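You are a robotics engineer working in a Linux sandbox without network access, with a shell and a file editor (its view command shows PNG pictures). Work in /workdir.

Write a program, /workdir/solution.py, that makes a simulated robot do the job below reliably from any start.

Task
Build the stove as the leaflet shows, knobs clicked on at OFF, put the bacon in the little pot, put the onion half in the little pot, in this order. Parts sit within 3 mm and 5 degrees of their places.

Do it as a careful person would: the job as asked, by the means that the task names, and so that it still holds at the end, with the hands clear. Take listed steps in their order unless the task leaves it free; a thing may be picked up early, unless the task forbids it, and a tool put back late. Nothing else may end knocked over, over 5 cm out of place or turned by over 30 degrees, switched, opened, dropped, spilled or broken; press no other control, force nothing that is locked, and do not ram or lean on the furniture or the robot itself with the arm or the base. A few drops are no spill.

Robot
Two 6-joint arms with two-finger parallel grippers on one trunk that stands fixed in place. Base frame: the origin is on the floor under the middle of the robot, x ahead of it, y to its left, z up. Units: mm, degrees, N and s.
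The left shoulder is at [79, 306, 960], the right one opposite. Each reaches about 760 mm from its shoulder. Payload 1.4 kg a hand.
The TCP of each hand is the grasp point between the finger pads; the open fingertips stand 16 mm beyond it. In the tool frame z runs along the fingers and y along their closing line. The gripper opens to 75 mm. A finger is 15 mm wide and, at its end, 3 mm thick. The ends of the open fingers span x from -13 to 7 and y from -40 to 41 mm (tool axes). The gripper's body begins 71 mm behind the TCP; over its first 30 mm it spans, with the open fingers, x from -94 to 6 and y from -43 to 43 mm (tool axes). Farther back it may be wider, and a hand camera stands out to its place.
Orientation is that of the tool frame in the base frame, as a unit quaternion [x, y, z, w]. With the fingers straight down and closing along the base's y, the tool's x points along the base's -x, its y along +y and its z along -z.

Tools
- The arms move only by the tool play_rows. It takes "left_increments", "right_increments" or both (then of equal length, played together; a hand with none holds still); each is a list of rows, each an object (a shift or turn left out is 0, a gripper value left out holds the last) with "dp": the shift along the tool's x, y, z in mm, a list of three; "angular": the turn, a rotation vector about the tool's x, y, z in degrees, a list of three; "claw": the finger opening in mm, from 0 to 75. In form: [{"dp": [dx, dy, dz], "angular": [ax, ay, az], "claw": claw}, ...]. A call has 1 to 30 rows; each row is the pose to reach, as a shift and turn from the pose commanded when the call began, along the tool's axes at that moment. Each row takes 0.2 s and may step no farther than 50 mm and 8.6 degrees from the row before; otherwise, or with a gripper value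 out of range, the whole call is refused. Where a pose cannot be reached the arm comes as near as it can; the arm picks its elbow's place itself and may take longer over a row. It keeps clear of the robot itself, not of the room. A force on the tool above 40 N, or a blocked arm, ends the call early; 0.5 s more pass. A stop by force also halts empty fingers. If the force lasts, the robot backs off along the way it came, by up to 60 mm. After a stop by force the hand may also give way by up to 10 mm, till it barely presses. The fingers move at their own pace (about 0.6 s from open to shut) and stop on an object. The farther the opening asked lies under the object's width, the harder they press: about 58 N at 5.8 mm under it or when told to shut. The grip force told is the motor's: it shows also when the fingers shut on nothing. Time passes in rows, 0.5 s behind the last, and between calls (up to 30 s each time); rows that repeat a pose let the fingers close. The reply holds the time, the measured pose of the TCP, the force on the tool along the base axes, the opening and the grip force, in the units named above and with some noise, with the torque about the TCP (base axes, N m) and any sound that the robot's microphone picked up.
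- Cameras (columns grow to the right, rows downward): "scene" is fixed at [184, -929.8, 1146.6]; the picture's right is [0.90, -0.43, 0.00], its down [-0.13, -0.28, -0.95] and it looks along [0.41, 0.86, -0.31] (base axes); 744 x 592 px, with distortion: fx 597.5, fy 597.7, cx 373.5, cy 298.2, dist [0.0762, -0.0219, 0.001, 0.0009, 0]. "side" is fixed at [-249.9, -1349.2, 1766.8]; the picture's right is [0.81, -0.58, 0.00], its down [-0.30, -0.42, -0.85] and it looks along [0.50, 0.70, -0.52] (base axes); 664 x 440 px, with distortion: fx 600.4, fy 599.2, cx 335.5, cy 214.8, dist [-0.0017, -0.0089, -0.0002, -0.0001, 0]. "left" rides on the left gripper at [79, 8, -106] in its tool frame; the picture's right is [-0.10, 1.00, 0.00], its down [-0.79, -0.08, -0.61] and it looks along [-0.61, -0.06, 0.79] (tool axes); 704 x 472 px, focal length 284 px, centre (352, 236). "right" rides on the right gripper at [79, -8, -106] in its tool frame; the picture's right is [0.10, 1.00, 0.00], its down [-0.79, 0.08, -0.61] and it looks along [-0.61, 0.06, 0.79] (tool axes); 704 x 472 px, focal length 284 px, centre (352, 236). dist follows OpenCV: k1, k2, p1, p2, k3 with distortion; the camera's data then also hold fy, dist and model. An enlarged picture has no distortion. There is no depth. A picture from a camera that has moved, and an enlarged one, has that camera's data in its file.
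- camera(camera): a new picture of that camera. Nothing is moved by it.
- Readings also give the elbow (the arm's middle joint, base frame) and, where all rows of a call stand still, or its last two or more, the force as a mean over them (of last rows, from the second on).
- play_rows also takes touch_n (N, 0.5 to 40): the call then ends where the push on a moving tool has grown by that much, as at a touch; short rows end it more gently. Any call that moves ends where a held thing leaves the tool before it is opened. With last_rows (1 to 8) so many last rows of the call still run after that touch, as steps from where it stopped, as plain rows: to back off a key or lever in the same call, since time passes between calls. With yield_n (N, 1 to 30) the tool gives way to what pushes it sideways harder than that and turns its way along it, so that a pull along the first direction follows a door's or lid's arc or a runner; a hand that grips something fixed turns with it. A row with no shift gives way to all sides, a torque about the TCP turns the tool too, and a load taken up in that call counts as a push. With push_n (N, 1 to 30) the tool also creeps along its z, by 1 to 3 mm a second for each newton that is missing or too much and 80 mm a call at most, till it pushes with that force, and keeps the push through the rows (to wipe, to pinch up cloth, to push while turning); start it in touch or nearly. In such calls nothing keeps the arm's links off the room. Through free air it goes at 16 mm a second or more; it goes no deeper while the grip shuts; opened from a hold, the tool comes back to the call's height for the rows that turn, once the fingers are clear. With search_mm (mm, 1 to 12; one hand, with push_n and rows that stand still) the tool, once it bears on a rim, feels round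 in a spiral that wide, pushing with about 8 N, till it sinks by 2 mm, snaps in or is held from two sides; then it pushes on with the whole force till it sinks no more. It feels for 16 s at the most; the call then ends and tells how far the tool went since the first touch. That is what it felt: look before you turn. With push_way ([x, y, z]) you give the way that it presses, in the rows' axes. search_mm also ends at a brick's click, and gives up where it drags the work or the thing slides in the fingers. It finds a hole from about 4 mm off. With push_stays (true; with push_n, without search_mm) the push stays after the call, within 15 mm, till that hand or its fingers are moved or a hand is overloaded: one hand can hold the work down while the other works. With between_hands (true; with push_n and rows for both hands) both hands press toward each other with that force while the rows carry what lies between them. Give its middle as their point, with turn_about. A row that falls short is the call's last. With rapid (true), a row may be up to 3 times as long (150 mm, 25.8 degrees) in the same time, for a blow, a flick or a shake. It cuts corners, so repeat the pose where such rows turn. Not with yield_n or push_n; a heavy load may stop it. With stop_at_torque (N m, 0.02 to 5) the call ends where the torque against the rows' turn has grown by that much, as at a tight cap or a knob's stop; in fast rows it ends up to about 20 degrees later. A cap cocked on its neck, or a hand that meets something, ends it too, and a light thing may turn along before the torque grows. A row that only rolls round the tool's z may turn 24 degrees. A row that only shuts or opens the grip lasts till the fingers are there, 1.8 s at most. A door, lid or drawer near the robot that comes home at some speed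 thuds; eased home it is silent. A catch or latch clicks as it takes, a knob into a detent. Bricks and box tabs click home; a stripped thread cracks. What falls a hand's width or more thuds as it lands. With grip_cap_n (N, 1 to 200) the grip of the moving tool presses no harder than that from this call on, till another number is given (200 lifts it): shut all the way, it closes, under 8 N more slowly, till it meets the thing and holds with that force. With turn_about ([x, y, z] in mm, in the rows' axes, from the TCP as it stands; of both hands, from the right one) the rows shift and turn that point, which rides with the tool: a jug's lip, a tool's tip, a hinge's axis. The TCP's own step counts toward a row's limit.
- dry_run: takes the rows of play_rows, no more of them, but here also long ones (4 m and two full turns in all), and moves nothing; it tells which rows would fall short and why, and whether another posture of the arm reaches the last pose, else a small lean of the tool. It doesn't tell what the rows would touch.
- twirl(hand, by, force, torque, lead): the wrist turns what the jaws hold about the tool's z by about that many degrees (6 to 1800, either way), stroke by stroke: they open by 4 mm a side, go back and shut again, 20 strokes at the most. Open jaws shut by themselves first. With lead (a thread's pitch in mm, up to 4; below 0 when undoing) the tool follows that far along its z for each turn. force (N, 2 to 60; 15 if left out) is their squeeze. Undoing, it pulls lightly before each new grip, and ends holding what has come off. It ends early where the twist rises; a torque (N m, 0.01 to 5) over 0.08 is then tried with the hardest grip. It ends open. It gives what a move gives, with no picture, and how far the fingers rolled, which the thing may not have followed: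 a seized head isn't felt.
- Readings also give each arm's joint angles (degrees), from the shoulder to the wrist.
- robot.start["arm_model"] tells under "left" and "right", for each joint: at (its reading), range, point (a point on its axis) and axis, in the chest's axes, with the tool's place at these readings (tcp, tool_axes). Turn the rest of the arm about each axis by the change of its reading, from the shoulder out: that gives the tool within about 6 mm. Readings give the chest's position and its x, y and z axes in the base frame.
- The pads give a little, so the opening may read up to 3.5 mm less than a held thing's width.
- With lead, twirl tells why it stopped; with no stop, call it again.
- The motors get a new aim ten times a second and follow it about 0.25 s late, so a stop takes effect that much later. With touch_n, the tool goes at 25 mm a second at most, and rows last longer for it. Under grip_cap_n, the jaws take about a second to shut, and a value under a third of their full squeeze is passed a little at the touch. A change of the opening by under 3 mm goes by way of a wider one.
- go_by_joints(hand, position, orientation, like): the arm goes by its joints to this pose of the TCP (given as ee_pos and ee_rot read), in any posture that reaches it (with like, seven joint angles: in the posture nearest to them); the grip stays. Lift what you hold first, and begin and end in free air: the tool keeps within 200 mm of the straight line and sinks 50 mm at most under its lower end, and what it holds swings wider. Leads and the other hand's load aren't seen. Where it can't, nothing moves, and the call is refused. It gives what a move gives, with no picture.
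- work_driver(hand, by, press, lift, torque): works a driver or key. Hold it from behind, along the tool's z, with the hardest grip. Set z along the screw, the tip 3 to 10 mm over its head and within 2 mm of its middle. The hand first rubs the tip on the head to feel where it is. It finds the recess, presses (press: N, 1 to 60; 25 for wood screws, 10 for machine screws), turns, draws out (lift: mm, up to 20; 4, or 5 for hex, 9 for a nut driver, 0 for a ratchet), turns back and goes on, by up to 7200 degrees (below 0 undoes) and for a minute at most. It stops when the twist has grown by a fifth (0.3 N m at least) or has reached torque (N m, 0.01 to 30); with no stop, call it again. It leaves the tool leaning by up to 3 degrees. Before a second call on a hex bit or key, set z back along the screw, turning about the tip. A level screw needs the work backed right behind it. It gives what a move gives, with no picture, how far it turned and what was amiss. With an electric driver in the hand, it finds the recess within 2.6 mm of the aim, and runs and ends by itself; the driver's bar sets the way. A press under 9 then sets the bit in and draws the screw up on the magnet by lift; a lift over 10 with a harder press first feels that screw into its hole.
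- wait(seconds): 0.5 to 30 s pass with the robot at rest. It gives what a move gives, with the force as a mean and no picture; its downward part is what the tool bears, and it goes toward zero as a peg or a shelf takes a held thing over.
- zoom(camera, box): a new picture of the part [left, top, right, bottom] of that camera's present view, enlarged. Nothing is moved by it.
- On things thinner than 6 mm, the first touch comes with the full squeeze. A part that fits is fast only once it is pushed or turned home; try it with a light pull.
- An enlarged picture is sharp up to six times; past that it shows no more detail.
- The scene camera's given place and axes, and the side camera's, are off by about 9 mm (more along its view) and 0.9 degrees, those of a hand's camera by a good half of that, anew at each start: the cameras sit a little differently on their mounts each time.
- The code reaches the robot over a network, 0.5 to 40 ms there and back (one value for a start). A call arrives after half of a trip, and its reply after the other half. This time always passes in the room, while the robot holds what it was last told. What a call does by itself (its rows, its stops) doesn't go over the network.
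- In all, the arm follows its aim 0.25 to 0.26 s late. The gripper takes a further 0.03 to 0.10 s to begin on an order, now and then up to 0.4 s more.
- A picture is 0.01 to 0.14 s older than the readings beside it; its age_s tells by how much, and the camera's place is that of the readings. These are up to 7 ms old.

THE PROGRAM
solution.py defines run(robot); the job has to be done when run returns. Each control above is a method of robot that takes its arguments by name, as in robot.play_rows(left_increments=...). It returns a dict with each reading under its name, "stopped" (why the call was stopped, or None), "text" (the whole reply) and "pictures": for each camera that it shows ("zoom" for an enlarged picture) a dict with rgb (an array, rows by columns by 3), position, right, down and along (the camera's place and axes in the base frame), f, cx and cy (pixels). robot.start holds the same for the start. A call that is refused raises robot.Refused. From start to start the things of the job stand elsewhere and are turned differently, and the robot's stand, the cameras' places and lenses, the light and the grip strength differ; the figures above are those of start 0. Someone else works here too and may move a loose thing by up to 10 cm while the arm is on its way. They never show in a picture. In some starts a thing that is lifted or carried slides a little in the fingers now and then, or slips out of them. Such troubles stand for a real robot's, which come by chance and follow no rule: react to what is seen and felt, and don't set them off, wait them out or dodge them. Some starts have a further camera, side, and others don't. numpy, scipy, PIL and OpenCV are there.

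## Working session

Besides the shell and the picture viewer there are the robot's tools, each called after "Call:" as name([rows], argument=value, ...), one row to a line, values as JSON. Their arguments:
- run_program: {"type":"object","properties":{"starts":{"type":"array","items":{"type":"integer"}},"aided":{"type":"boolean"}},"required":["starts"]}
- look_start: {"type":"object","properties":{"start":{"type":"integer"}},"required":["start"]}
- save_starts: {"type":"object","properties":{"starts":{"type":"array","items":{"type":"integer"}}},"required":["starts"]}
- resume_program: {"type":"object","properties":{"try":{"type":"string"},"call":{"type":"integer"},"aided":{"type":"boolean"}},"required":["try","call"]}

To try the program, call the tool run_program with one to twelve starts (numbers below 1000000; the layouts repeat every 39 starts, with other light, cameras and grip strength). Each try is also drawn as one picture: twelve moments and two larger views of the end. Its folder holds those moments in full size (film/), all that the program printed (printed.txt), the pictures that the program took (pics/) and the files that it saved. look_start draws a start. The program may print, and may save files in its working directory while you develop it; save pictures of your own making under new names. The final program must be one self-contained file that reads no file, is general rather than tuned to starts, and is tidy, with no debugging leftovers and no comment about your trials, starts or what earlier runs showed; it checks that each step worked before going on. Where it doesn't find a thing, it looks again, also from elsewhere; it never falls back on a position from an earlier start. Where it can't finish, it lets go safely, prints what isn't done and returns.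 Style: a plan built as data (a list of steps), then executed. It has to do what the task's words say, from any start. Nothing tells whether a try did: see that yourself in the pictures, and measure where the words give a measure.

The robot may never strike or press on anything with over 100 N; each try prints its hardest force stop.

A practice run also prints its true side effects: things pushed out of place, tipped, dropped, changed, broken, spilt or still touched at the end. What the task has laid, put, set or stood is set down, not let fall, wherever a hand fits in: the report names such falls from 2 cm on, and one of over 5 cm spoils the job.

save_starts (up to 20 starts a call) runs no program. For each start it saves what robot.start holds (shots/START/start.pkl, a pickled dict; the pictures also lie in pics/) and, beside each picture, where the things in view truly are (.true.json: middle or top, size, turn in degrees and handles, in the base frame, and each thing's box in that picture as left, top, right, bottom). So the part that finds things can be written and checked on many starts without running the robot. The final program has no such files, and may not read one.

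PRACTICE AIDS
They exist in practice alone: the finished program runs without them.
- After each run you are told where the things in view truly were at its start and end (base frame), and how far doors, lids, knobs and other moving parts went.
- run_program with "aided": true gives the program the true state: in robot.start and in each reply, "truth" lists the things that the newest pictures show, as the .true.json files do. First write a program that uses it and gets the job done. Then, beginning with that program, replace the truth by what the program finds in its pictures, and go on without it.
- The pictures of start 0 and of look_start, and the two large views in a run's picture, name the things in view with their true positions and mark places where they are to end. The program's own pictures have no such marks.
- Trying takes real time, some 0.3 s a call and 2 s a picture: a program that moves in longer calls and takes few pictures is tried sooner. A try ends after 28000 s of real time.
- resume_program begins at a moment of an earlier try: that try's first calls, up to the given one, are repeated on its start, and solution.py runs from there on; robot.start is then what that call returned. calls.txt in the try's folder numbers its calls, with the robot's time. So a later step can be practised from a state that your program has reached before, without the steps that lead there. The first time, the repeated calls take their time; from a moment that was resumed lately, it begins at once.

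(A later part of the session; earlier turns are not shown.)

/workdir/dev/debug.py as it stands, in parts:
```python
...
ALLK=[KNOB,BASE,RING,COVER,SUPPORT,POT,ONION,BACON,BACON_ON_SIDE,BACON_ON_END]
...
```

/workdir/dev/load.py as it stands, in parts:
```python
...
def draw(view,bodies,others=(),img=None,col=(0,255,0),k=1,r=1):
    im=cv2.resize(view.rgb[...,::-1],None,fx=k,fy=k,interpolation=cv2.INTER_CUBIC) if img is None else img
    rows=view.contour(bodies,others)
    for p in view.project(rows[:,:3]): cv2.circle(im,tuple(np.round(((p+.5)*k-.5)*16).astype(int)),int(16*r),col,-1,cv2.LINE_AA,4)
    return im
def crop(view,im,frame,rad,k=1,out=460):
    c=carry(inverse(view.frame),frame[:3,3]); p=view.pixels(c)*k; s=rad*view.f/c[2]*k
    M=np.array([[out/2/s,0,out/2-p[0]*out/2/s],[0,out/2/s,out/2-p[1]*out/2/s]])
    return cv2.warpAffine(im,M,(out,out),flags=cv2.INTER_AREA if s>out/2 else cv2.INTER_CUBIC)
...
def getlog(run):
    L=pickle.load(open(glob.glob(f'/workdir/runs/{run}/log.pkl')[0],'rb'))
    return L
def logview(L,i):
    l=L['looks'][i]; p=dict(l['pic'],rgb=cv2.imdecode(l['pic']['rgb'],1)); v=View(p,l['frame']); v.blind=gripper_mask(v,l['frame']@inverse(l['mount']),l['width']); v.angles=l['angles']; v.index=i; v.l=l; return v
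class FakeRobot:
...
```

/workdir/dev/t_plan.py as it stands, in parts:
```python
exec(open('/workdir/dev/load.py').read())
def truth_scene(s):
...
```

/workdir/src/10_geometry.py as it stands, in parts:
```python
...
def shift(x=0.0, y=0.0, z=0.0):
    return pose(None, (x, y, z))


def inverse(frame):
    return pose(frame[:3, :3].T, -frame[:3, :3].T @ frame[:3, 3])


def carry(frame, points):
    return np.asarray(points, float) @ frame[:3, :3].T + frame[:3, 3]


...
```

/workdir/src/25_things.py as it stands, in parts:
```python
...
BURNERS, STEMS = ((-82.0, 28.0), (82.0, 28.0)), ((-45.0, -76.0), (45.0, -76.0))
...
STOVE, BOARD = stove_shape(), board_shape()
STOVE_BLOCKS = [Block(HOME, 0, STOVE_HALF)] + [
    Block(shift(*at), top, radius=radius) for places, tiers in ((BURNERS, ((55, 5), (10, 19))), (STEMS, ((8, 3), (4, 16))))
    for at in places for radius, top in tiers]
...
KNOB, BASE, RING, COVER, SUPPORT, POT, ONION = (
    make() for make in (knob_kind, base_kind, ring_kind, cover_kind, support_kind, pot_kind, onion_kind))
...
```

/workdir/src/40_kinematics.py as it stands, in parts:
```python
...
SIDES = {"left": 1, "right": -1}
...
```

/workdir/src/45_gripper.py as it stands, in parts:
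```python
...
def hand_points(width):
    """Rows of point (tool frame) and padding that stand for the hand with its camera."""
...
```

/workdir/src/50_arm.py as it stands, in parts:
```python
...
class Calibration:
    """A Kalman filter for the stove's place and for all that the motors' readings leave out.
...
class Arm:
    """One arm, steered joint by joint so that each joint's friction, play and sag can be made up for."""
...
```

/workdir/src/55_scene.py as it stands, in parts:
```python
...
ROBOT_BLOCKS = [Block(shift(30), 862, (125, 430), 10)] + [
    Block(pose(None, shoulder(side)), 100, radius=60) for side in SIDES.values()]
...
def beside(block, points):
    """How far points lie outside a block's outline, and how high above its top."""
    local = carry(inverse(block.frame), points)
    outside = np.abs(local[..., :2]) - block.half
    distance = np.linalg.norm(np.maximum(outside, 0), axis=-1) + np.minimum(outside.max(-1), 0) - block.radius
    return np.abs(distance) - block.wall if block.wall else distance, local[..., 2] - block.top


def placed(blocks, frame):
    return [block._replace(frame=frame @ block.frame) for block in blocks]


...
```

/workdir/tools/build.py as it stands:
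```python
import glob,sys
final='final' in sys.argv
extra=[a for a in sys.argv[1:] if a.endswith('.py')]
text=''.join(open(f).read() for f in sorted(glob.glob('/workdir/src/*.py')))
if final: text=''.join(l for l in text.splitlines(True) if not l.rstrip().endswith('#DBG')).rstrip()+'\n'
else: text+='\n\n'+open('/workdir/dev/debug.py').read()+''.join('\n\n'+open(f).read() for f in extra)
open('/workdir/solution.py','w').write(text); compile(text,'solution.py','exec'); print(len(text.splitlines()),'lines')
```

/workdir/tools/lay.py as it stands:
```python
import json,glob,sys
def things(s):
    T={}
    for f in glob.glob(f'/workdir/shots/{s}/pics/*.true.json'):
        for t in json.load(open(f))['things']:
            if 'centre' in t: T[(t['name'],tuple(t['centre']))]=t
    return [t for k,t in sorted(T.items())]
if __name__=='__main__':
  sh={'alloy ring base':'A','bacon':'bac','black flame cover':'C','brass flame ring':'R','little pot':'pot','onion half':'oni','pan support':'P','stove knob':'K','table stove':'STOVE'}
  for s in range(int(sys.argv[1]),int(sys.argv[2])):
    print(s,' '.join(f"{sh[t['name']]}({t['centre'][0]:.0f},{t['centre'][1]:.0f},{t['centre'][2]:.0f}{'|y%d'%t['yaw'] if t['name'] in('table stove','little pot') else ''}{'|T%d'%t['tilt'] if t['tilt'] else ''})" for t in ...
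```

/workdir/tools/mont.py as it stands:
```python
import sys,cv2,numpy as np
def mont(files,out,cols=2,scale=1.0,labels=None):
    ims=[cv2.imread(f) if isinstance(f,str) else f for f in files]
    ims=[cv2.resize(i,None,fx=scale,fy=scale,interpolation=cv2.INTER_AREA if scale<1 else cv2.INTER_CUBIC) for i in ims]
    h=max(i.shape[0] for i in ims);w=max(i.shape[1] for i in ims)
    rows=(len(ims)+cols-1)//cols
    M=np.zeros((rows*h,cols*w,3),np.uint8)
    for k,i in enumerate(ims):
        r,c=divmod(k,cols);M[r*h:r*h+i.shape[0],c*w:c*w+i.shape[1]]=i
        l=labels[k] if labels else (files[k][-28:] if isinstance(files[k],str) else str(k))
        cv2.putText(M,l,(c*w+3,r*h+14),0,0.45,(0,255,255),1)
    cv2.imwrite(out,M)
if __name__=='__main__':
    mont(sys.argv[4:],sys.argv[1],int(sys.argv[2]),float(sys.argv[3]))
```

```bash
cd /workdir && python tools/build.py && python tools/lay.py 0 20
```

```text
1728 lines
0 A(466,210,749) A(485,305,758) bac(417,-318,758|T14) C(498,-145,756) C(605,-153,756) R(456,82,746) R(465,-63,746) pot(693,-379,776|y139|T10) oni(541,-363,763) P(478,448,774) P(670,448,774) K(449,-246,762) K(525,-262,762) STOVE(632,75,775|y-88)
1 A(326,353,755|T13) A(373,138,749) bac(351,-269,762) C(562,-98,756) C(616,-178,756) R(360,16,746) R(580,355,755) pot(573,-289,777|y-2) oni(441,-330,760|T20) P(364,513,774) P(552,474,774) K(318,-197,753) K(482,-164,762) STOVE(535,125,775|y-90)
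2 A(285,405,758) A(377,405,758) bac(258,-317,753) C(235,-198,755|T27) C(462,-48,756) R(237,158,746) R(513,398,755) pot(468,-188,777|y-90) oni(350,-266,763) P(282,549,774) P(470,548,774) K(232,-117,760|T32) K(343,-128,762) STOVE(418,173,775|y93)
3 A(352,441,754|T10) A(473,512,758) bac(333,-75,761|T20) C(436,14,756) C(609,60,756) R(323,92,751|T12) R(576,514,755) pot(568,-88,777|y-90) oni(427,-129,763) P(405,654,774) P(576,630,774) K(329,-11,759|T24) K(460,-57,762) STOVE(520,276,775|y-89)
4 A(393,469,758) A(563,458,758) bac(404,-131,762) C(388,185,747) C(480,-83,756) R(404,46,753|T15) R(422,309,746) pot(622,-199,777|y11) oni(498,-165,763) P(401,626,774) P(612,620,774) K(365,-28,753) K(545,26,762) STOVE(585,225,775|y-90)
5 A(360,299,749) A(564,508,758) bac(314,-93,755|T90) C(517,29,756) C(622,2,756) R(341,398,746) R(382,-158,755) pot(583,-139,777|y-145) oni(450,-127,763) P(378,702,772|T7) P(570,648,774) K(353,-33,762) K(447,-40,762) STOVE(535,275,775|y-90)
6 A(404,451,758) A(464,363,758) bac(375,-297,759|T14) C(416,-35,749|T6) C(556,-386,747) R(401,89,746) R(413,199,746) pot(627,-240,777|y-109) oni(408,-204,763) P(418,571,771|T6) P(612,589,772|T7) K(365,-121,753) K(510,-132,762) STOVE(585,125,775|y-90)
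7 A(378,336,758) A(477,355,758) bac(366,-354,753) C(375,195,747) C(514,-110,756) R(361,-139,755) R(605,336,755) pot(588,-263,777|y-71) oni(403,-260,763) P(374,492,774) P(548,491,774) K(326,-217,758|T21) K(443,-178,762) STOVE(535,125,775|y-90)
8 A(385,355,758) A(477,355,758) bac(344,-232,762) C(356,-374,747) C(391,-105,756) R(358,-5,746) R(580,355,755) pot(568,-238,777|y-90) oni(451,-297,763) P(384,570,772|T6) P(570,498,774) K(324,-86,753) K(443,-178,762) STOVE(500,169,775|y174)
9 A(289,219,749) A(335,355,758) bac(342,-247,762) C(320,55,747) C(573,-109,756) R(271,-97,746) R(512,338,755) pot(540,-246,777|y-89) oni(417,-249,763) P(326,568,771|T6) P(520,498,774) K(251,-255,753) K(410,-100,762) STOVE(485,125,775|y-90)
10 A(266,314,749) A(268,434,758) bac(275,-137,762) C(260,171,747) C(502,-3,756) R(260,28,755) R(527,451,755) pot(463,-231,776|y-158|T9) oni(330,-274,754) P(264,588,774) P(418,617,774) K(275,-78,762) K(370,-67,762) STOVE(446,223,775|y-90)
11 A(228,430,749) A(264,307,749) bac(263,-188,758|T21) C(261,149,747) C(461,30,756) R(282,52,755) R(391,495,755) pot(481,-139,777|y-166) oni(348,-115,763) P(283,681,774) P(470,648,774) K(247,-49,762) K(343,-28,762) STOVE(435,275,775|y-90)
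12 A(266,207,749) A(305,441,758) bac(222,-203,753) C(258,-65,756) C(370,-98,756) R(273,78,746) R(514,337,755) pot(468,-238,777|y-90) oni(353,-318,763) P(277,570,771|T6) P(441,516,774) K(258,-147,762) K(343,-178,762) STOVE(435,125,775|y-90)
13 A(293,335,758) A(309,-1,749) bac(318,-367,762) C(368,-164,756) C(512,-148,756) R(285,-112,752|T14) R(405,302,755) pot(528,-380,776|y-65|T10) oni(390,-346,763) P(309,520,771|T5) P(503,525,773|T8) K(268,-290,753) K(413,-237,762) STOVE(470,79,775|y89)
14 A(360,185,749) A(366,278,749) bac(377,-225,762) C(362,53,747) C(470,-98,756) R(377,-161,755) R(589,332,755) pot(568,-238,777|y-90) oni(448,-265,763) P(412,498,774) P(583,543,774) K(295,-82,753) K(443,-178,762) STOVE(535,125,775|y-90)
15 A(353,511,758) A(427,455,758) bac(299,-148,762) C(302,146,747) C(551,2,756) R(314,303,746) R(572,437,755) pot(518,-138,777|y-90) oni(401,-100,763) P(354,630,774) P(520,696,771|T6) K(273,44,753) K(413,-12,762) STOVE(485,225,775|y-90)
16 A(265,76,749) A(335,356,758) bac(278,-248,762) C(265,-379,747) C(391,-150,756) R(259,184,746) R(522,-102,755) pot(486,-295,777|y39) oni(348,-265,763) P(289,511,774) P(447,514,774) K(219,-217,753) K(324,-160,762) STOVE(435,125,775|y-90)
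17 A(240,287,749) A(320,489,758) bac(278,-165,762) C(404,9,756) C(492,-4,756) R(241,-234,751|T12) R(418,441,755) pot(468,-138,777|y-90) oni(343,-197,763) P(284,657,772|T7) P(470,598,774) K(220,-99,753) K(361,-110,762) STOVE(443,224,775|y-89)
18 A(294,446,758) A(312,239,749) bac(312,-193,762) C(313,127,747) C(548,14,756) R(332,2,755) R(489,429,755) pot(540,-162,777|y106) oni(305,-286,754) P(324,623,774) P(501,629,774) K(267,-77,753) K(408,-96,762) STOVE(485,225,775|y-90)
19 A(266,269,749) A(279,424,758) bac(315,-235,759|T15) C(267,39,756) C(494,10,756) R(270,159,746) R(449,440,755) pot(468,-138,777|y-90) oni(364,-165,763) P(280,668,772|T6) P(470,598,774) K(286,-122,762) K(364,-47,762) STOVE(435,225,775|y-90)
```

Call:
run_program(starts=[12,9])

```text
start 12: the program crashed; ended at 4 s after 4 calls; force stops 0; side effects: none; picture: runs/011_start12/film.png
truly, at the start (base frame, mm): table stove middle [435.0, 125.0, 775.0], turned -90.0 degrees; alloy ring base middle [305.0, 441.0, 758.0], turned 3.0 degrees; brass flame ring middle [514.0, 337.0, 755.0], turned -106.0 degrees; black flame cover middle [370.0, -98.0, 756.0], turned -90.0 degrees; pan support middle [277.0, 570.0, 771.0], turned -103.0 degrees; alloy ring base middle [266.0, 207.0, 749.0], turned -135.0 degrees; brass flame ring middle [273.0, 78.0, 746.0], turned -61.0 degrees; black flame cover middle [258.0, -65.0, 756.0], turned -15.0 degrees; pan support middle [441.0, 516.0, 774.0], turned 92.0 degrees; little pot middle [468.0, -238.0, 777.0], turned -90.0 degrees; stove knob middle [258.0, -147.0, 762.0], turned -82.0 degrees; stove knob middle [343.0, -178.0, 762.0], turned -90.0 degrees; bacon middle [222.0, -203.0, 753.0], turned 89.0 degrees; little pot top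 [468.0, -238.0, 753.0], turned 90.0 degrees; onion half middle [353.0, -318.0, 763.0], turned 160.0 degrees; stove grate board middle [400.0, 440.0, 759.0], turned -90.0 degrees
truly, at the end (base frame, mm): table stove middle [435.0, 125.0, 775.0], turned -90.0 degrees; alloy ring base middle [305.0, 441.0, 758.0], turned 3.0 degrees; brass flame ring middle [514.0, 337.0, 755.0], turned -106.0 degrees; black flame cover middle [370.0, -98.0, 756.0], turned -90.0 degrees; pan support middle [277.0, 570.0, 771.0], turned -103.0 degrees; alloy ring base middle [266.0, 207.0, 749.0], turned -135.0 degrees; brass flame ring middle [273.0, 78.0, 746.0], turned -61.0 degrees; black flame cover middle [258.0, -65.0, 756.0], turned -15.0 degrees; pan support middle [441.0, 516.0, 774.0], turned 92.0 degrees; little pot middle [468.0, -238.0, 777.0], turned -90.0 degrees; stove knob middle [258.0, -147.0, 762.0], turned -82.0 degrees; stove knob middle [343.0, -178.0, 762.0], turned -90.0 degrees; bacon middle [222.0, -203.0, 753.0], turned 89.0 degrees; little pot top [468.0, -238.0, 753.0], turned 90.0 degrees; onion half middle [353.0, -318.0, 763.0], turned 160.0 degrees; stove grate board middle [400.0, 440.0, 759.0], turned -90.0 degrees
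Traceback (most recent call last):
  File "solution.py", line 1687, in run
    builder.survey()
    ~~~~~~~~~~~~~~^^
  File "solution.py", line 1462, in survey
    views = [view for arm in self.arms for view in self.calibrate(arm, arm is not self.arms[0])]
                                                   ~~~~~~~~~~~~~~^^^^^^^^^^^^^^^^^^^^^^^^^^^^^^
  File "solution.py", line 1434, in calibrate
    views = self.look_round(arm, LOOKOUTS)
  File "solution.py", line 1429, in look_round
    views.append(arm.look())
                 ~~~~~~~~^^
  File "solution.py", line 1045, in look
    self.note(reply, camera_frame(picture) @ inverse(self.nominal_mount))
    ~~~~~~~~~^^^^^^^^^^^^^^^^^^^^^^^^^^^^^^^^^^^^^^^^^^^^^^^^^^^^^^^^^^^^
  File "solution.py", line 956, in note
    motors = np.delete(reply[self.hand + "_joint angles"], 2)
                       ~~~~~^^^^^^^^^^^^^^^^^^^^^^^^^^^^^
KeyError: 'left_joint angles'

start 9: the program crashed; ended at 4 s after 4 calls; force stops 0; side effects: none; picture: runs/011_start9/film.png
truly, at the start (base frame, mm): table stove middle [485.0, 125.0, 775.0], turned -90.0 degrees; alloy ring base middle [335.0, 355.0, 758.0], turned -90.0 degrees; brass flame ring middle [512.0, 338.0, 755.0], turned -78.0 degrees; black flame cover middle [573.0, -109.0, 756.0], turned 26.0 degrees; pan support middle [326.0, 568.0, 771.0], turned 88.0 degrees; alloy ring base middle [289.0, 219.0, 749.0], turned 130.0 degrees; brass flame ring middle [271.0, -97.0, 746.0], turned -165.0 degrees; black flame cover middle [320.0, 55.0, 747.0], turned -156.0 degrees; pan support middle [520.0, 498.0, 774.0], turned -45.0 degrees; little pot middle [540.0, -246.0, 777.0], turned -89.0 degrees; stove knob middle [251.0, -255.0, 753.0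], turned 69.0 degrees; stove knob middle [410.0, -100.0, 762.0], turned 64.0 degrees; bacon middle [342.0, -247.0, 762.0], turned -143.0 degrees; little pot top [540.0, -246.0, 753.0], turned 91.0 degrees; onion half middle [417.0, -249.0, 763.0], turned -3.0 degrees; little pot board middle [471.0, -199.0, 759.0], turned -89.0 degrees
truly, at the end (base frame, mm): table stove middle [485.0, 125.0, 775.0], turned -90.0 degrees; alloy ring base middle [335.0, 355.0, 758.0], turned -90.0 degrees; brass flame ring middle [512.0, 338.0, 755.0], turned -78.0 degrees; black flame cover middle [573.0, -109.0, 756.0], turned 26.0 degrees; pan support middle [326.0, 568.0, 771.0], turned 88.0 degrees; alloy ring base middle [289.0, 219.0, 749.0], turned 130.0 degrees; brass flame ring middle [271.0, -97.0, 746.0], turned -165.0 degrees; black flame cover middle [320.0, 55.0, 747.0], turned -156.0 degrees; pan support middle [520.0, 498.0, 774.0], turned -45.0 degrees; little pot middle [540.0, -246.0, 777.0], turned -89.0 degrees; stove knob middle [251.0, -255.0, 753.0], turned 69.0 degrees; stove knob middle [410.0, -100.0, 762.0], turned 64.0 degrees; bacon middle [342.0, -247.0, 762.0], turned -143.0 degrees; little pot top [540.0, -246.0, 753.0], turned 91.0 degrees; onion half middle [417.0, -249.0, 763.0], turned -3.0 degrees; stove grate board middle [450.0, 440.0, 759.0], turned -90.0 degrees
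Traceback (most recent call last):
  File "solution.py", line 1687, in run
    builder.survey()
    ~~~~~~~~~~~~~~^^
  File "solution.py", line 1462, in survey
    views = [view for arm in self.arms for view in self.calibrate(arm, arm is not self.arms[0])]
                                                   ~~~~~~~~~~~~~~^^^^^^^^^^^^^^^^^^^^^^^^^^^^^^
  File "solution.py", line 1434, in calibrate
    views = self.look_round(arm, LOOKOUTS)
  File "solution.py", line 1429, in look_round
    views.append(arm.look())
                 ~~~~~~~~^^
  File "solution.py", line 1045, in look
    self.note(reply, camera_frame(picture) @ inverse(self.nominal_mount))
    ~~~~~~~~~^^^^^^^^^^^^^^^^^^^^^^^^^^^^^^^^^^^^^^^^^^^^^^^^^^^^^^^^^^^^
  File "solution.py", line 956, in note
    motors = np.delete(reply[self.hand + "_joint angles"], 2)
                       ~~~~~^^^^^^^^^^^^^^^^^^^^^^^^^^^^^
KeyError: 'left_joint angles'
```

Call:
run_program(starts=[12])

```text
start 12: the program ran to its end; ended at 274 s after 160 calls; force stops 0; side effects: none; picture: runs/012_start12/film.png
truly, at the start (base frame, mm): table stove middle [435.0, 125.0, 775.0], turned -90.0 degrees; alloy ring base middle [305.0, 441.0, 758.0], turned 3.0 degrees; brass flame ring middle [514.0, 337.0, 755.0], turned -106.0 degrees; black flame cover middle [370.0, -98.0, 756.0], turned -90.0 degrees; pan support middle [277.0, 570.0, 771.0], turned -103.0 degrees; alloy ring base middle [266.0, 207.0, 749.0], turned -135.0 degrees; brass flame ring middle [273.0, 78.0, 746.0], turned -61.0 degrees; black flame cover middle [258.0, -65.0, 756.0], turned -15.0 degrees; pan support middle [441.0, 516.0, 774.0], turned 92.0 degrees; little pot middle [468.0, -238.0, 777.0], turned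 -90.0 degrees; stove knob middle [258.0, -147.0, 762.0], turned -82.0 degrees; stove knob middle [343.0, -178.0, 762.0], turned -90.0 degrees; bacon middle [222.0, -203.0, 753.0], turned 89.0 degrees; little pot top [468.0, -238.0, 753.0], turned 90.0 degrees; onion half middle [353.0, -318.0, 763.0], turned 160.0 degrees; stove grate board middle [400.0, 440.0, 759.0], turned -90.0 degrees
truly, at the end (base frame, mm): table stove middle [435.0, 125.0, 775.0], turned -90.0 degrees; alloy ring base middle [463.0, 207.0, 806.0], turned -37.0 degrees; brass flame ring middle [514.0, 337.0, 755.0], turned -106.0 degrees; black flame cover middle [370.0, -98.0, 756.0], turned -90.0 degrees; pan support middle [277.0, 570.0, 771.0], turned -103.0 degrees; alloy ring base middle [463.0, 43.0, 806.0], turned -163.0 degrees; brass flame ring middle [273.0, 78.0, 746.0], turned -61.0 degrees; black flame cover middle [258.0, -65.0, 756.0], turned -15.0 degrees; pan support middle [441.0, 516.0, 774.0], turned 92.0 degrees; little pot middle [468.0, -238.0, 777.0], turned -90.0 degrees; stove knob middle [359.0, 170.0, 809.0], turned -89.0 degrees; stove knob middle [359.0, 80.0, 809.0], turned -91.0 degrees; bacon middle [222.0, -203.0, 753.0], turned 89.0 degrees; little pot top [468.0, -238.0, 753.0], turned 90.0 degrees; onion half middle [353.0, -318.0, 763.0], turned 160.0 degrees; stove grate board middle [400.0, 440.0, 759.0], turned -90.0 degrees
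the fingers did not get round the brass ring
the fingers did not get round the brass ring
the fingers did not get round the brass ring
the fingers did not get round the brass ring
the fingers did not get round the brass ring
the fingers did not get round the brass ring
not done: put a brass ring on the left base
not done: put a brass ring on the right base
not done: put a black cover on the left ring
not done: put a black cover on the right ring
not done: put a pan support round the left burner
not done: put a pan support round the right burner
not done: put the little pot on the right support
not done: put the bacon in the little pot
not done: put the onion half in the little pot
```

```bash
cd /workdir; cut -c1-220 runs/012_start12/dbg.txt | grep -v candidate | head -170
```

```text
   stove 0.76 707.00 [-0.9  -0.39  0.15 -0.12  0.3   0.04]
   stove 0.73 543.10 [ 0.78 -0.17 -0.45  0.06 -0.18 -0.  ]
   stove 0.74 554.50 [ 0.79  1.22 -0.51 -0.12 -0.02  0.19]
   stove 0.72 412.30 [-0.16  2.29 -1.24  0.61  0.6   0.02]
   stove 0.73 581.60 [-1.45 -0.53 -0.47  0.08  0.13 -0.01]
   stove 0.80 744.20 [-3.06  3.52  0.95  0.13  0.34  0.18]
   stove 0.74 684.90 [ 1.88  1.55 -0.43 -0.05  0.16  0.11]
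   stove 0.68 243.90 [ 1.47  3.32 -3.95 -0.79 -0.3  -0.39]
   stove 0.00 0 [-437.96 -126.92 -793.93    0.      0.     90.  ]
   stove 0.86 275.20 [ 1.64  1.16 -1.13 -0.22 -0.15 -0.08]
survey [438.29 127.22 793.6  -89.94] ((0.51 [402.54 442.21 741.8 ]) (0.51 [ 404.48 -187.72  741.42])) ((little pot [ 472.07 -235.55  753.23]) (brass ring [517.49 339.37 750.3 ]) (brass ring [275.74  79.66 742.8 ]) (pan s
STEP click the left knob on at OFF 88.70
 leg knob left 3.70 tilt 8.00 final True [65.48 62.9  56.4  52.98 89.9   4.24] [ 25.19  24.3  114.26  36.45  83.87 -44.41]
   inspect #12 knob 0.77 217 [ 1.52 -0.2  -0.8   0.34  0.37  0.37] lean 0.51 z 750.41
 leg knob left 2.81 tilt 8.00 final True [65.25 63.9  54.64 54.21 89.73  4.4 ] [ 25.19  24.3  114.26  36.45  83.87 -44.41]
   take miss [-0.19 -1.45 -0.08 -0.1   0.19 -0.26]
   gripped 30.90 32 52.00 [-0.66 -1.3  -0.88 -0.02  0.23 -0.3 ]
   in hand #13 knob 0.73 123 [-0.92  0.17  1.27  0.12 -0.52  1.53] lean 0.71 z 830.73
   stove 0.71 385.40 [ 0.44 -0.98  0.15 -0.22  0.06 -0.11]
   line up [ 0.    1.8   0.    0.01 -0.1   0.  ]
   lowered [ 1.25 -1.32  5.21 -0.44 -0.4   0.07] (-0.80 -1.00 1.60)
   lowered [ 1.52 -1.78 -1.64 -0.51 -0.31  0.06] (1.00 -0.80 6.30)
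   push 4 [ 1.47 -1.85 -1.65 -0.53 -0.29  0.08] (-0.40 -0.40 3.60)
   push 8 [ 1.31 -1.9  -1.65 -0.55 -0.26  0.11] (-0.40 -1.60 5.80)
   push 12 [ 0.97 -2.13 -1.93 -0.66 -0.15  0.12] (1.00 -1.70 10.30)
   push 16 [ 0.78 -2.24 -2.16 -0.7  -0.08  0.12] (1.50 -1.10 12.30)
   push 20 [ 0.62 -2.14 -2.56 -0.66 -0.02  0.16] (-0.50 -0.60 17.20)
   push 24 [ 0.17 -2.12 -3.01 -0.66  0.08  0.16] (1.60 -1.00 17.60)
   stove 0.76 551.20 [ 0.26 -0.56  0.49 -0.17  0.02 -0.06]
   check #14 knob 0.73 217 [ 1.29  0.33 -1.87 -0.18  0.31  0.37] lean 0.36 z 794.18
STEP click the right knob on at OFF 156.24
 leg knob right 2.90 tilt 16.00 final True [ 23.36  23.33 130.2   12.15  85.31 -15.13] [51.83 49.69 71.51 43.77 92.2  11.59]
   inspect #15 knob 0.80 217 [ 1.26  0.65 -0.96  0.25  0.37  1.31] lean 0.31 z 749.59
 leg knob right 2.18 tilt 16.00 final True [ 23.12  23.91 129.55  12.56  84.54 -16.53] [51.83 49.69 71.51 43.77 92.2  11.59]
   take miss [ 0.91  0.69 -0.28  0.12 -0.07  0.11]
   gripped 30.60 32 52.00 [ 0.62  0.88 -0.57  0.15 -0.02  0.24]
   in hand #16 knob 0.74 142 [-1.4   0.14  0.63 -0.21 -0.06 -0.6 ] lean 0.28 z 829.44
   stove 0.72 529.00 [ 1.36 -0.82 -0.2  -0.01  0.06 -0.09]
   line up [0.   1.19 0.   0.03 0.   0.  ]
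   lowered [ 0.99  1.63 -1.    0.33 -0.05 -0.09] (-0.10 1.20 5.00)
   push 4 [ 0.87  1.46 -1.17  0.3  -0.02 -0.1 ] (1.40 1.60 4.00)
   push 8 [ 0.49  1.59 -1.47  0.3  -0.01 -0.1 ] (1.40 2.60 8.70)
   push 12 [-0.24  1.57 -2.07  0.21  0.08 -0.07] (-0.30 -1.40 10.00)
   push 16 [-0.9   1.61 -2.86  0.15  0.12 -0.01] (0.90 1.50 15.30)
   push 20 [-1.06  1.47 -3.46  0.11  0.18 -0.1 ] (-1.90 -2.50 16.50)
   push 24 [-1.26  1.1  -4.17  0.03  0.25 -0.13] (-0.20 1.50 19.20)
   stove 0.75 539.60 [-0.39  0.61  0.51  0.09  0.12  0.05]
   check #17 knob 0.70 217 [-1.49  1.11 -2.06 -0.24  0.2   0.58] lean 0.31 z 793.63
STEP put an alloy base on the left tube 192.38
 leg alloy base left 4.14 tilt 8.00 final True [-29.37  24.28 128.65  19.39  91.53   0.43] [12.51 41.97 85.81 45.04 90.15  2.59]
   inspect #18 alloy base 0.75 293 [ 0.76 -0.65  2.09 -0.7  -0.27 -0.  ] lean 0.35 z 753.06
 leg alloy base left 2.94 tilt 8.00 final True [-29.66  24.04 128.32  20.07  90.76   0.26] [12.51 41.97 85.81 45.04 90.15  2.59]
   take miss [-0.05 -0.04 -0.19  0.1  -0.14  0.1 ]
   gripped 56.60 57 52.50 [-0.08 -0.03 -0.35  0.02 -0.16 -0.  ]
   in hand #19 alloy base 0.58 252 [ 0.43  0.11  0.7  -0.37 -0.09  0.09] lean 0.16 z 832.57
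   stove 0.78 408.40 [ 0.99  0.86 -0.06  0.07  0.16  0.14]
   line up [ 0.    1.33  0.   -0.13  0.19  0.  ]
   lowered [-1.71 -0.07  1.86  0.08  0.33 -0.01] (0.90 0.50 4.60)
   lowered [-1.68 -0.03  1.56  0.09  0.34  0.  ] (-0.90 -0.10 6.90)
   stove 0.77 524.40 [ 0.06 -0.46  0.32  0.02  0.14 -0.01]
   check #20 alloy base 0.62 293 [-1.06 -0.82  2.19  0.21 -0.23 -0.  ] lean 0.31 z 799.55
STEP put an alloy base on the right tube 218.81
 leg alloy base right 4.23 tilt 22.00 final True [67.75 63.59 58.62 35.71 88.   -1.64] [40.39 55.37 62.44 41.12 89.28  0.62]
   inspect #21 alloy base 0.75 281 [ 0.94 -2.88 -0.37 -0.32  0.32 -0.  ] lean 0.16 z 742.13
 leg alloy base right 3.19 tilt 22.00 final True [67.47 63.47 58.85 36.02 87.74 -1.84] [40.39 55.37 62.44 41.12 89.28  0.62]
   take miss [-0.57  0.77 -1.98 -0.15  0.28 -0.06]
   take miss [-0.25 -0.41 -0.36 -0.64  0.22 -0.2 ]
   gripped 55.70 57 52.10 [-0.31 -0.54 -0.08 -0.66  0.23 -0.2 ]
   in hand #22 alloy base 0.60 239 [-1.68 -0.01  0.44 -0.12 -0.38  0.08] lean 0.30 z 829.94
   stove 0.81 331.70 [-1.78  0.96 -0.88 -0.05  0.22  0.18]
   line up [ 0.    1.45  0.   -0.26  0.52  0.  ]
   line up [0.   1.48 0.   0.21 0.02 0.  ]
   line up [0.   1.45 0.   0.22 0.   0.  ]
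   line up [0.   1.46 0.   0.18 0.01 0.  ]
   lowered [-0.38 -0.26  1.48 -0.57  0.11  0.21] (-0.10 0.50 5.40)
   lowered [-0.53 -0.33  1.07 -0.53  0.07  0.22] (2.10 0.60 8.60)
   stove 0.73 441.40 [-0.16  0.21  0.41 -0.07  0.11 -0.07]
   check #23 alloy base 0.54 286 [-0.94 -2.31  3.93 -0.63  0.73 -0.  ] lean 0.96 z 801.31
STEP put a brass ring on the left base 250.44
 leg brass ring left 5.56 tilt 8.00 final True [ 45.45  29.15 122.25  21.36  87.83  -4.28] [12.44 41.03 84.41 47.45 90.22  2.57]
   inspect #24 brass ring 0.74 271 [-0.83  1.69  2.85 -0.25 -1.23  0.  ] lean 0.86 z 745.65
 leg brass ring left 4.20 tilt 8.00 final True [ 45.76  27.61 123.9   20.21  88.57  -4.07] [12.44 41.03 84.41 47.45 90.22  2.57]
   take miss [-1.17  2.99  5.42  1.1  -0.02 -0.04]
   take miss [-1.54  2.72  5.24  1.17 -0.03  0.1 ]
   take miss [-1.41  2.58  5.26  1.15 -0.06  0.2 ]
TROUBLE the fingers did not get round the brass ring
 leg brass ring left 4.07 tilt 8.00 final True [ 45.76  27.61 123.9   20.21  88.57  -4.07] [12.44 41.03 84.41 47.45 90.22  2.57]
   inspect #25 brass ring 0.72 270 [ 0.23  0.58 -0.05  0.21  0.2   0.  ] lean 0.58 z 745.60
 leg brass ring left 4.13 tilt 8.00 final True [ 45.66  27.8  123.61  20.6   88.57  -4.17] [12.44 41.03 84.41 47.45 90.22  2.57]
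   take miss [-0.9   3.09  5.51  0.96 -0.43 -0.11]
   take miss [-1.26  2.92  5.43  1.01 -0.4  -0.08]
   take miss [-1.26  2.82  5.43  0.99 -0.4   0.02]
TROUBLE the fingers did not get round the brass ring
 leg brass ring left 4.13 tilt 8.00 final True [ 45.66  27.8  123.61  20.6   88.57  -4.17] [12.44 41.03 84.41 47.45 90.22  2.57]
   inspect #26 brass ring 0.72 270 [-0.12 -0.15 -0.03 -0.09 -0.01  0.  ] lean 0.66 z 745.57
 leg brass ring left 4.15 tilt 8.00 final True [ 45.66  27.75 123.7   20.49  88.51  -4.16] [12.44 41.03 84.41 47.45 90.22  2.57]
   take miss [-0.86  2.6   6.29  0.83 -0.06 -0.14]
   take miss [-0.73  2.83  6.13  0.99 -0.18 -0.03]
   take miss [-0.73  2.73  6.03  0.99 -0.18 -0.04]
TROUBLE the fingers did not get round the brass ring
 leg brass ring left 4.15 tilt 8.00 final True [ 45.66  27.75 123.7   20.49  88.51  -4.16] [12.44 41.03 84.41 47.45 90.22  2.57]
   inspect #27 brass ring 0.72 270 [-0.05 -0.17 -0.15  0.01 -0.14  0.  ] lean 0.73 z 745.43
 leg brass ring left 4.15 tilt 8.00 final True [ 45.75  27.72 123.79  20.33  88.63  -4.08] [12.44 41.03 84.41 47.45 90.22  2.57]
   take miss [-2.74  1.57  5.2   0.48  0.11 -0.1 ]
   take miss [-1.54  2.69  4.22  1.23 -0.58 -0.1 ]
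   take miss [-1.57  2.57  4.15  1.25 -0.62 -0.01]
TROUBLE the fingers did not get round the brass ring
 leg brass ring left 4.10 tilt 8.00 final True [ 45.75  27.72 123.79  20.33  88.63  -4.08] [12.44 41.03 84.41 47.45 90.22  2.57]
   inspect #28 brass ring 0.72 271 [0.12 0.12 0.3  0.08 0.05 0.  ] lean 0.63 z 745.72
 leg brass ring left 4.17 tilt 8.00 final True [ 45.73  27.74 123.67  20.53  88.65  -4.1 ] [12.44 41.03 84.41 47.45 90.22  2.57]
   take miss [-0.32  1.19  5.87  0.71 -0.44  0.31]
   take miss [-0.21  1.29  5.71  0.76 -0.47  0.39]
   take miss [-0.21  1.29  5.71  0.76 -0.47  0.39]
TROUBLE the fingers did not get round the brass ring
 leg brass ring left 4.06 tilt 8.00 final True [ 45.73  27.74 123.67  20.53  88.65  -4.1 ] [12.44 41.03 84.41 47.45 90.22  2.57]
   inspect #29 brass ring 0.73 271 [ 0.35  0.2  -0.35 -0.12 -0.08  0.  ] lean 0.77 z 745.37
 leg brass ring left 4.18 tilt 8.00 final True [ 45.65  27.71 123.83  20.26  88.61  -4.18] [12.44 41.03 84.41 47.45 90.22  2.57]
   take miss [-1.06  2.01  7.    0.4   0.17 -0.26]
   take miss [-0.84  2.34  6.82  0.57  0.14 -0.24]
   take miss [-0.84  2.34  6.73  0.57  0.14 -0.24]
TROUBLE the fingers did not get round the brass ring
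```

View /workdir/runs/012_start12/film.png

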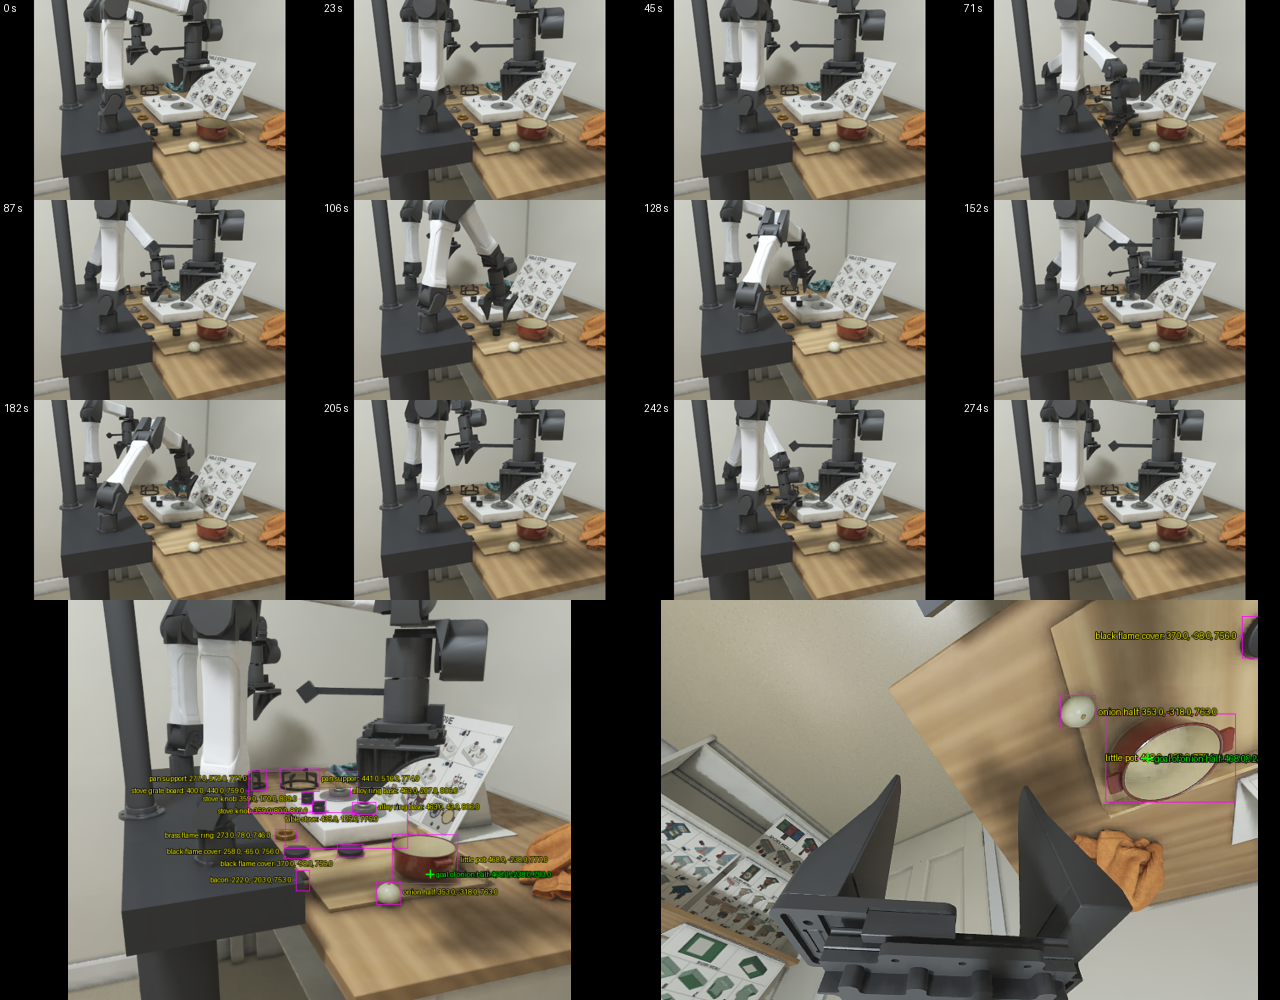

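```bash
cd /workdir && ls runs/012_start12 runs/012_start12/film; cat > dev/t_fits.py <<'E'
"""usage: t_fits.py run idx... : overlay of logged fits by view index"""
exec(open('/workdir/dev/load.py').read())
L=getlog(sys.argv[1]); ims=[]
SH=[k.shape for k in ALLK]+[STOVE,BOARD]
for a in sys.argv[2:]:
    whole=a.endswith('w'); i=int(a.rstrip('w'))
    v=logview(L,i); fs=[f for f in L['fits'] if f['i']==i]
    if not fs: ims.append(v.rgb[...,::-1].copy()); continue
    f=fs[-1]; v.frame=f['view']; k=ALLK[f['kind']]; K=1 if whole else 3
    im=draw(v,[(k.shape,f['frame'])],[(SH[j],fr) for j,fr in f['others']],k=K,r=.7 if whole else 1.2)
    im=im if whole else crop(v,im,f['frame']@shift(z=k.height/2),k.radius+25,k=K,out=420)
    cv2.putText(im,'%d %s %.2f'%(i,f['what'],f['score']),(4,16),0,.55,(0,0,255),2); ims.append(im)
h=max(i.shape[0] for i in ims); w=max(i.shape[1] for i in ims); cols=max(1,min(len(ims),1420//w))
out=np.zeros((h*-(-len(ims)//cols),w*cols,3),np.uint8)
for n,i in enumerate(ims): out[n//cols*h:n//cols*h+i.shape[0],n%cols*w:n%cols*w+i.shape[1]]=i
cv2.imwrite('/workdir/view/f.png',out)
E
python dev/t_fits.py 012_start12 24w 23w 14 17 20 23
```

```text
runs/012_start12:
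calls.txt
dbg.txt
film
film.png
log.pkl
pics
printed.txt
solution.py

runs/012_start12/film:
00_0s.png
01_23s.png
02_45s.png
03_71s.png
04_87s.png
05_106s.png
06_128s.png
07_152s.png
08_182s.png
09_205s.png
10_242s.png
11_274s.png
```

View /workdir/view/f.png

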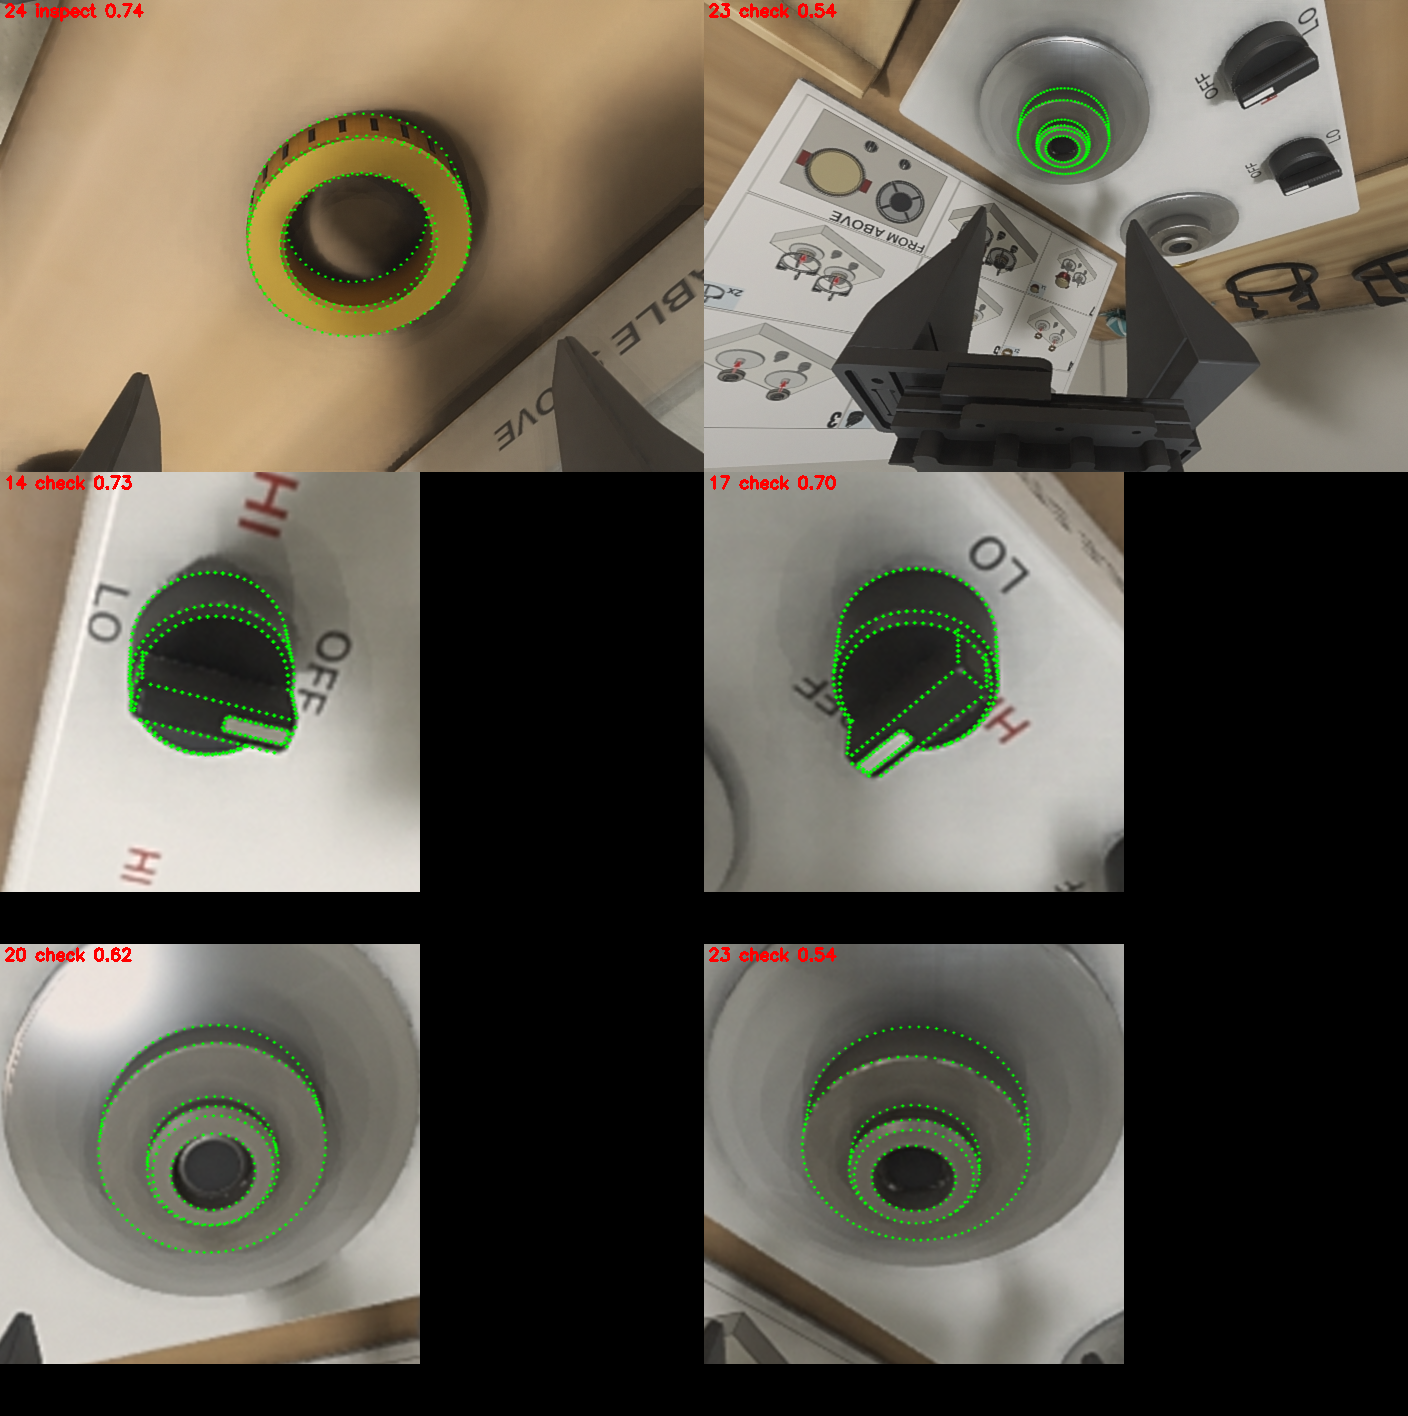

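View /workdir/runs/012_start12/film/10_242s.png

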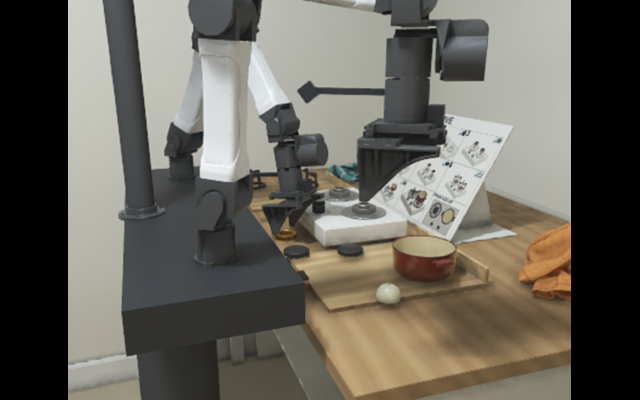

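```bash
cd /workdir && cat > /tmp/a.py <<'E'
exec(open('/workdir/dev/load.py').read())
L=getlog('012_start12'); cal=Calibration(); cal.state=L['state'].copy(); arms={h:Arm(FakeRobot(L['start']),h,cal) for h in SIDES}
a=arms['left']
for n,f in enumerate(L['follow']):
    if f['h']=='left' and 186<f['clock']<215:
        a.motors=f['got']; a.slack*=0
        T=a.tool; print(n,f['clock'],T[:3,3],f['force'],'order-got',f['order']-f['got'])
        if T[2,3]<770: S=T
st=cal.stove; print(st)
print(S)
for w in (58,70):
  P=hand_points(w); W=carry(S,P[:,:3])
  for name,b in [('stove',placed(STOVE_BLOCKS,st)[0]),('knobR',placed(KNOB.blocks,st@shift(*STEMS[1],3))[0]),('knobL',placed(KNOB.blocks,st@shift(*STEMS[0],3))[0]),('deck',ROBOT_BLOCKS[0])]:
    g=np.maximum(*beside(b,W))-P[:,3]; i=g.argmin(); print(w,name,g[i].round(1),P[i],W[i])
# stove edge and knob in tool frame
edge=np.array([(x,-105,0) for x in range(0,140,10)]); print(carry(inverse(S)@st,edge))
print(carry(inverse(S)@st,[(45,-76,30),(45,-91,30),(45,-92,19)]))
E
python /tmp/a.py
```

```text
65 208.8 [271.8   79.53 815.52] [0.0, 0.0, 2.2] order-got [-0.02  1.4   0.31 -0.83 -0.4   0.44]
66 211.4 [272.01  85.34 772.44] [-2.2, 1.5, 7.2] order-got [ 0.12  1.78  0.89 -2.7  -0.12 -0.12]
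67 212.4 [271.41  84.65 772.3 ] [-4.7, 3.4, 8.3] order-got [-0.1   1.95 -0.09 -2.26 -1.21 -0.23]
68 213.3 [271.51  84.55 772.31] [-3.0, 3.2, 6.5] order-got [ 0.    1.97 -0.15 -2.19 -0.99 -0.1 ]
69 214.2 [271.4   84.35 772.33] [-2.6, 2.7, 8.2] order-got [-0.03  1.98 -0.15 -2.16 -0.96 -0.07]
[[  0.     1.     0.   439.07]
 [ -1.     0.     0.   127.66]
 [  0.     0.     1.   792.47]
 [  0.     0.     0.     1.  ]]Traceback (most recent call last):
  File "/tmp/a.py", line 10, in <module>
    print(S)
          ^
NameError: name 'S' is not defined
```

```bash
cd /workdir && sed -i 's/T\[2,3\]<770/T[2,3]<775/' /tmp/a.py && python /tmp/a.py | tail -32; python - <<'E'
import json
d=json.load(open('/workdir/shots/12/pics/000_scene.true.json'))
for t in d['things']: print(t['name'],t.get('size'))
E
```

```text
 [ -1.     0.     0.   127.66]
 [  0.     0.     1.   792.47]
 [  0.     0.     0.     1.  ]]
[[ -0.64   0.76   0.1  271.4 ]
 [  0.76   0.64  -0.1   84.35]
 [ -0.14   0.01  -0.99 772.33]
 [  0.     0.     0.     1.  ]]
58 stove 14.5 [-43.5  30.5 -28.    0. ] [319.68  73.81 806.46]
58 knobR 16.0 [-44.  56. -66.   6.] [335.78  93.66 844.43]
58 knobL 49.6 [  2.  56. -66.   6.] [306.48 128.54 838.01]
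58 deck 9.6 [ 103.  -19. -109.    6.] [180.6  161.11 865.68]
70 stove 11.6 [-40.16  36.5  -24.     0.  ] [322.54  79.81 802.09]
70 knobR 16.0 [-44.  56. -66.   6.] [335.78  93.66 844.43]
70 knobL 49.6 [  2.  56. -66.   6.] [306.48 128.54 838.01]
70 deck 9.6 [ 103.  -19. -109.    6.] [180.6  161.11 865.68]
[[ -10.05   75.89  -18.1 ]
 [ -17.65   69.46  -17.1 ]
 [ -25.25   63.04  -16.1 ]
 [ -32.85   56.62  -15.1 ]
 [ -40.45   50.19  -14.09]
 [ -48.04   43.77  -13.09]
 [ -55.64   37.34  -12.09]
 [ -63.24   30.92  -11.09]
 [ -70.84   24.49  -10.09]
 [ -78.44   18.07   -9.09]
 [ -86.03   11.65   -8.09]
 [ -93.63    5.22   -7.09]
 [-101.23   -1.2    -6.08]
 [-108.83   -7.63   -5.08]]
[[-66.85  69.52 -40.46]
 [-57.32  58.03 -41.93]
 [-55.15  57.14 -31.14]]
table stove [330.0, 210.0, 71.0]
alloy ring base [57.0, 57.0, 18.0]
brass flame ring [51.0, 51.0, 12.0]
black flame cover [56.0, 56.0, 14.0]
pan support [125.0, 125.0, 50.0]
alloy ring base [57.0, 57.0, 18.0]
brass flame ring [51.0, 51.0, 12.0]
black flame cover [56.0, 56.0, 14.0]
pan support [125.0, 125.0, 50.0]
little pot [156.0, 122.0, 56.0]
stove knob [32.0, 32.0, 27.0]
stove knob [32.0, 32.0, 27.0]
bacon [38.0, 30.0, 27.0]
little pot [80.0, 80.0]
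onion half [44.0, 44.0, 28.0]
stove grate board [260.0, 320.0, 39.0]
```

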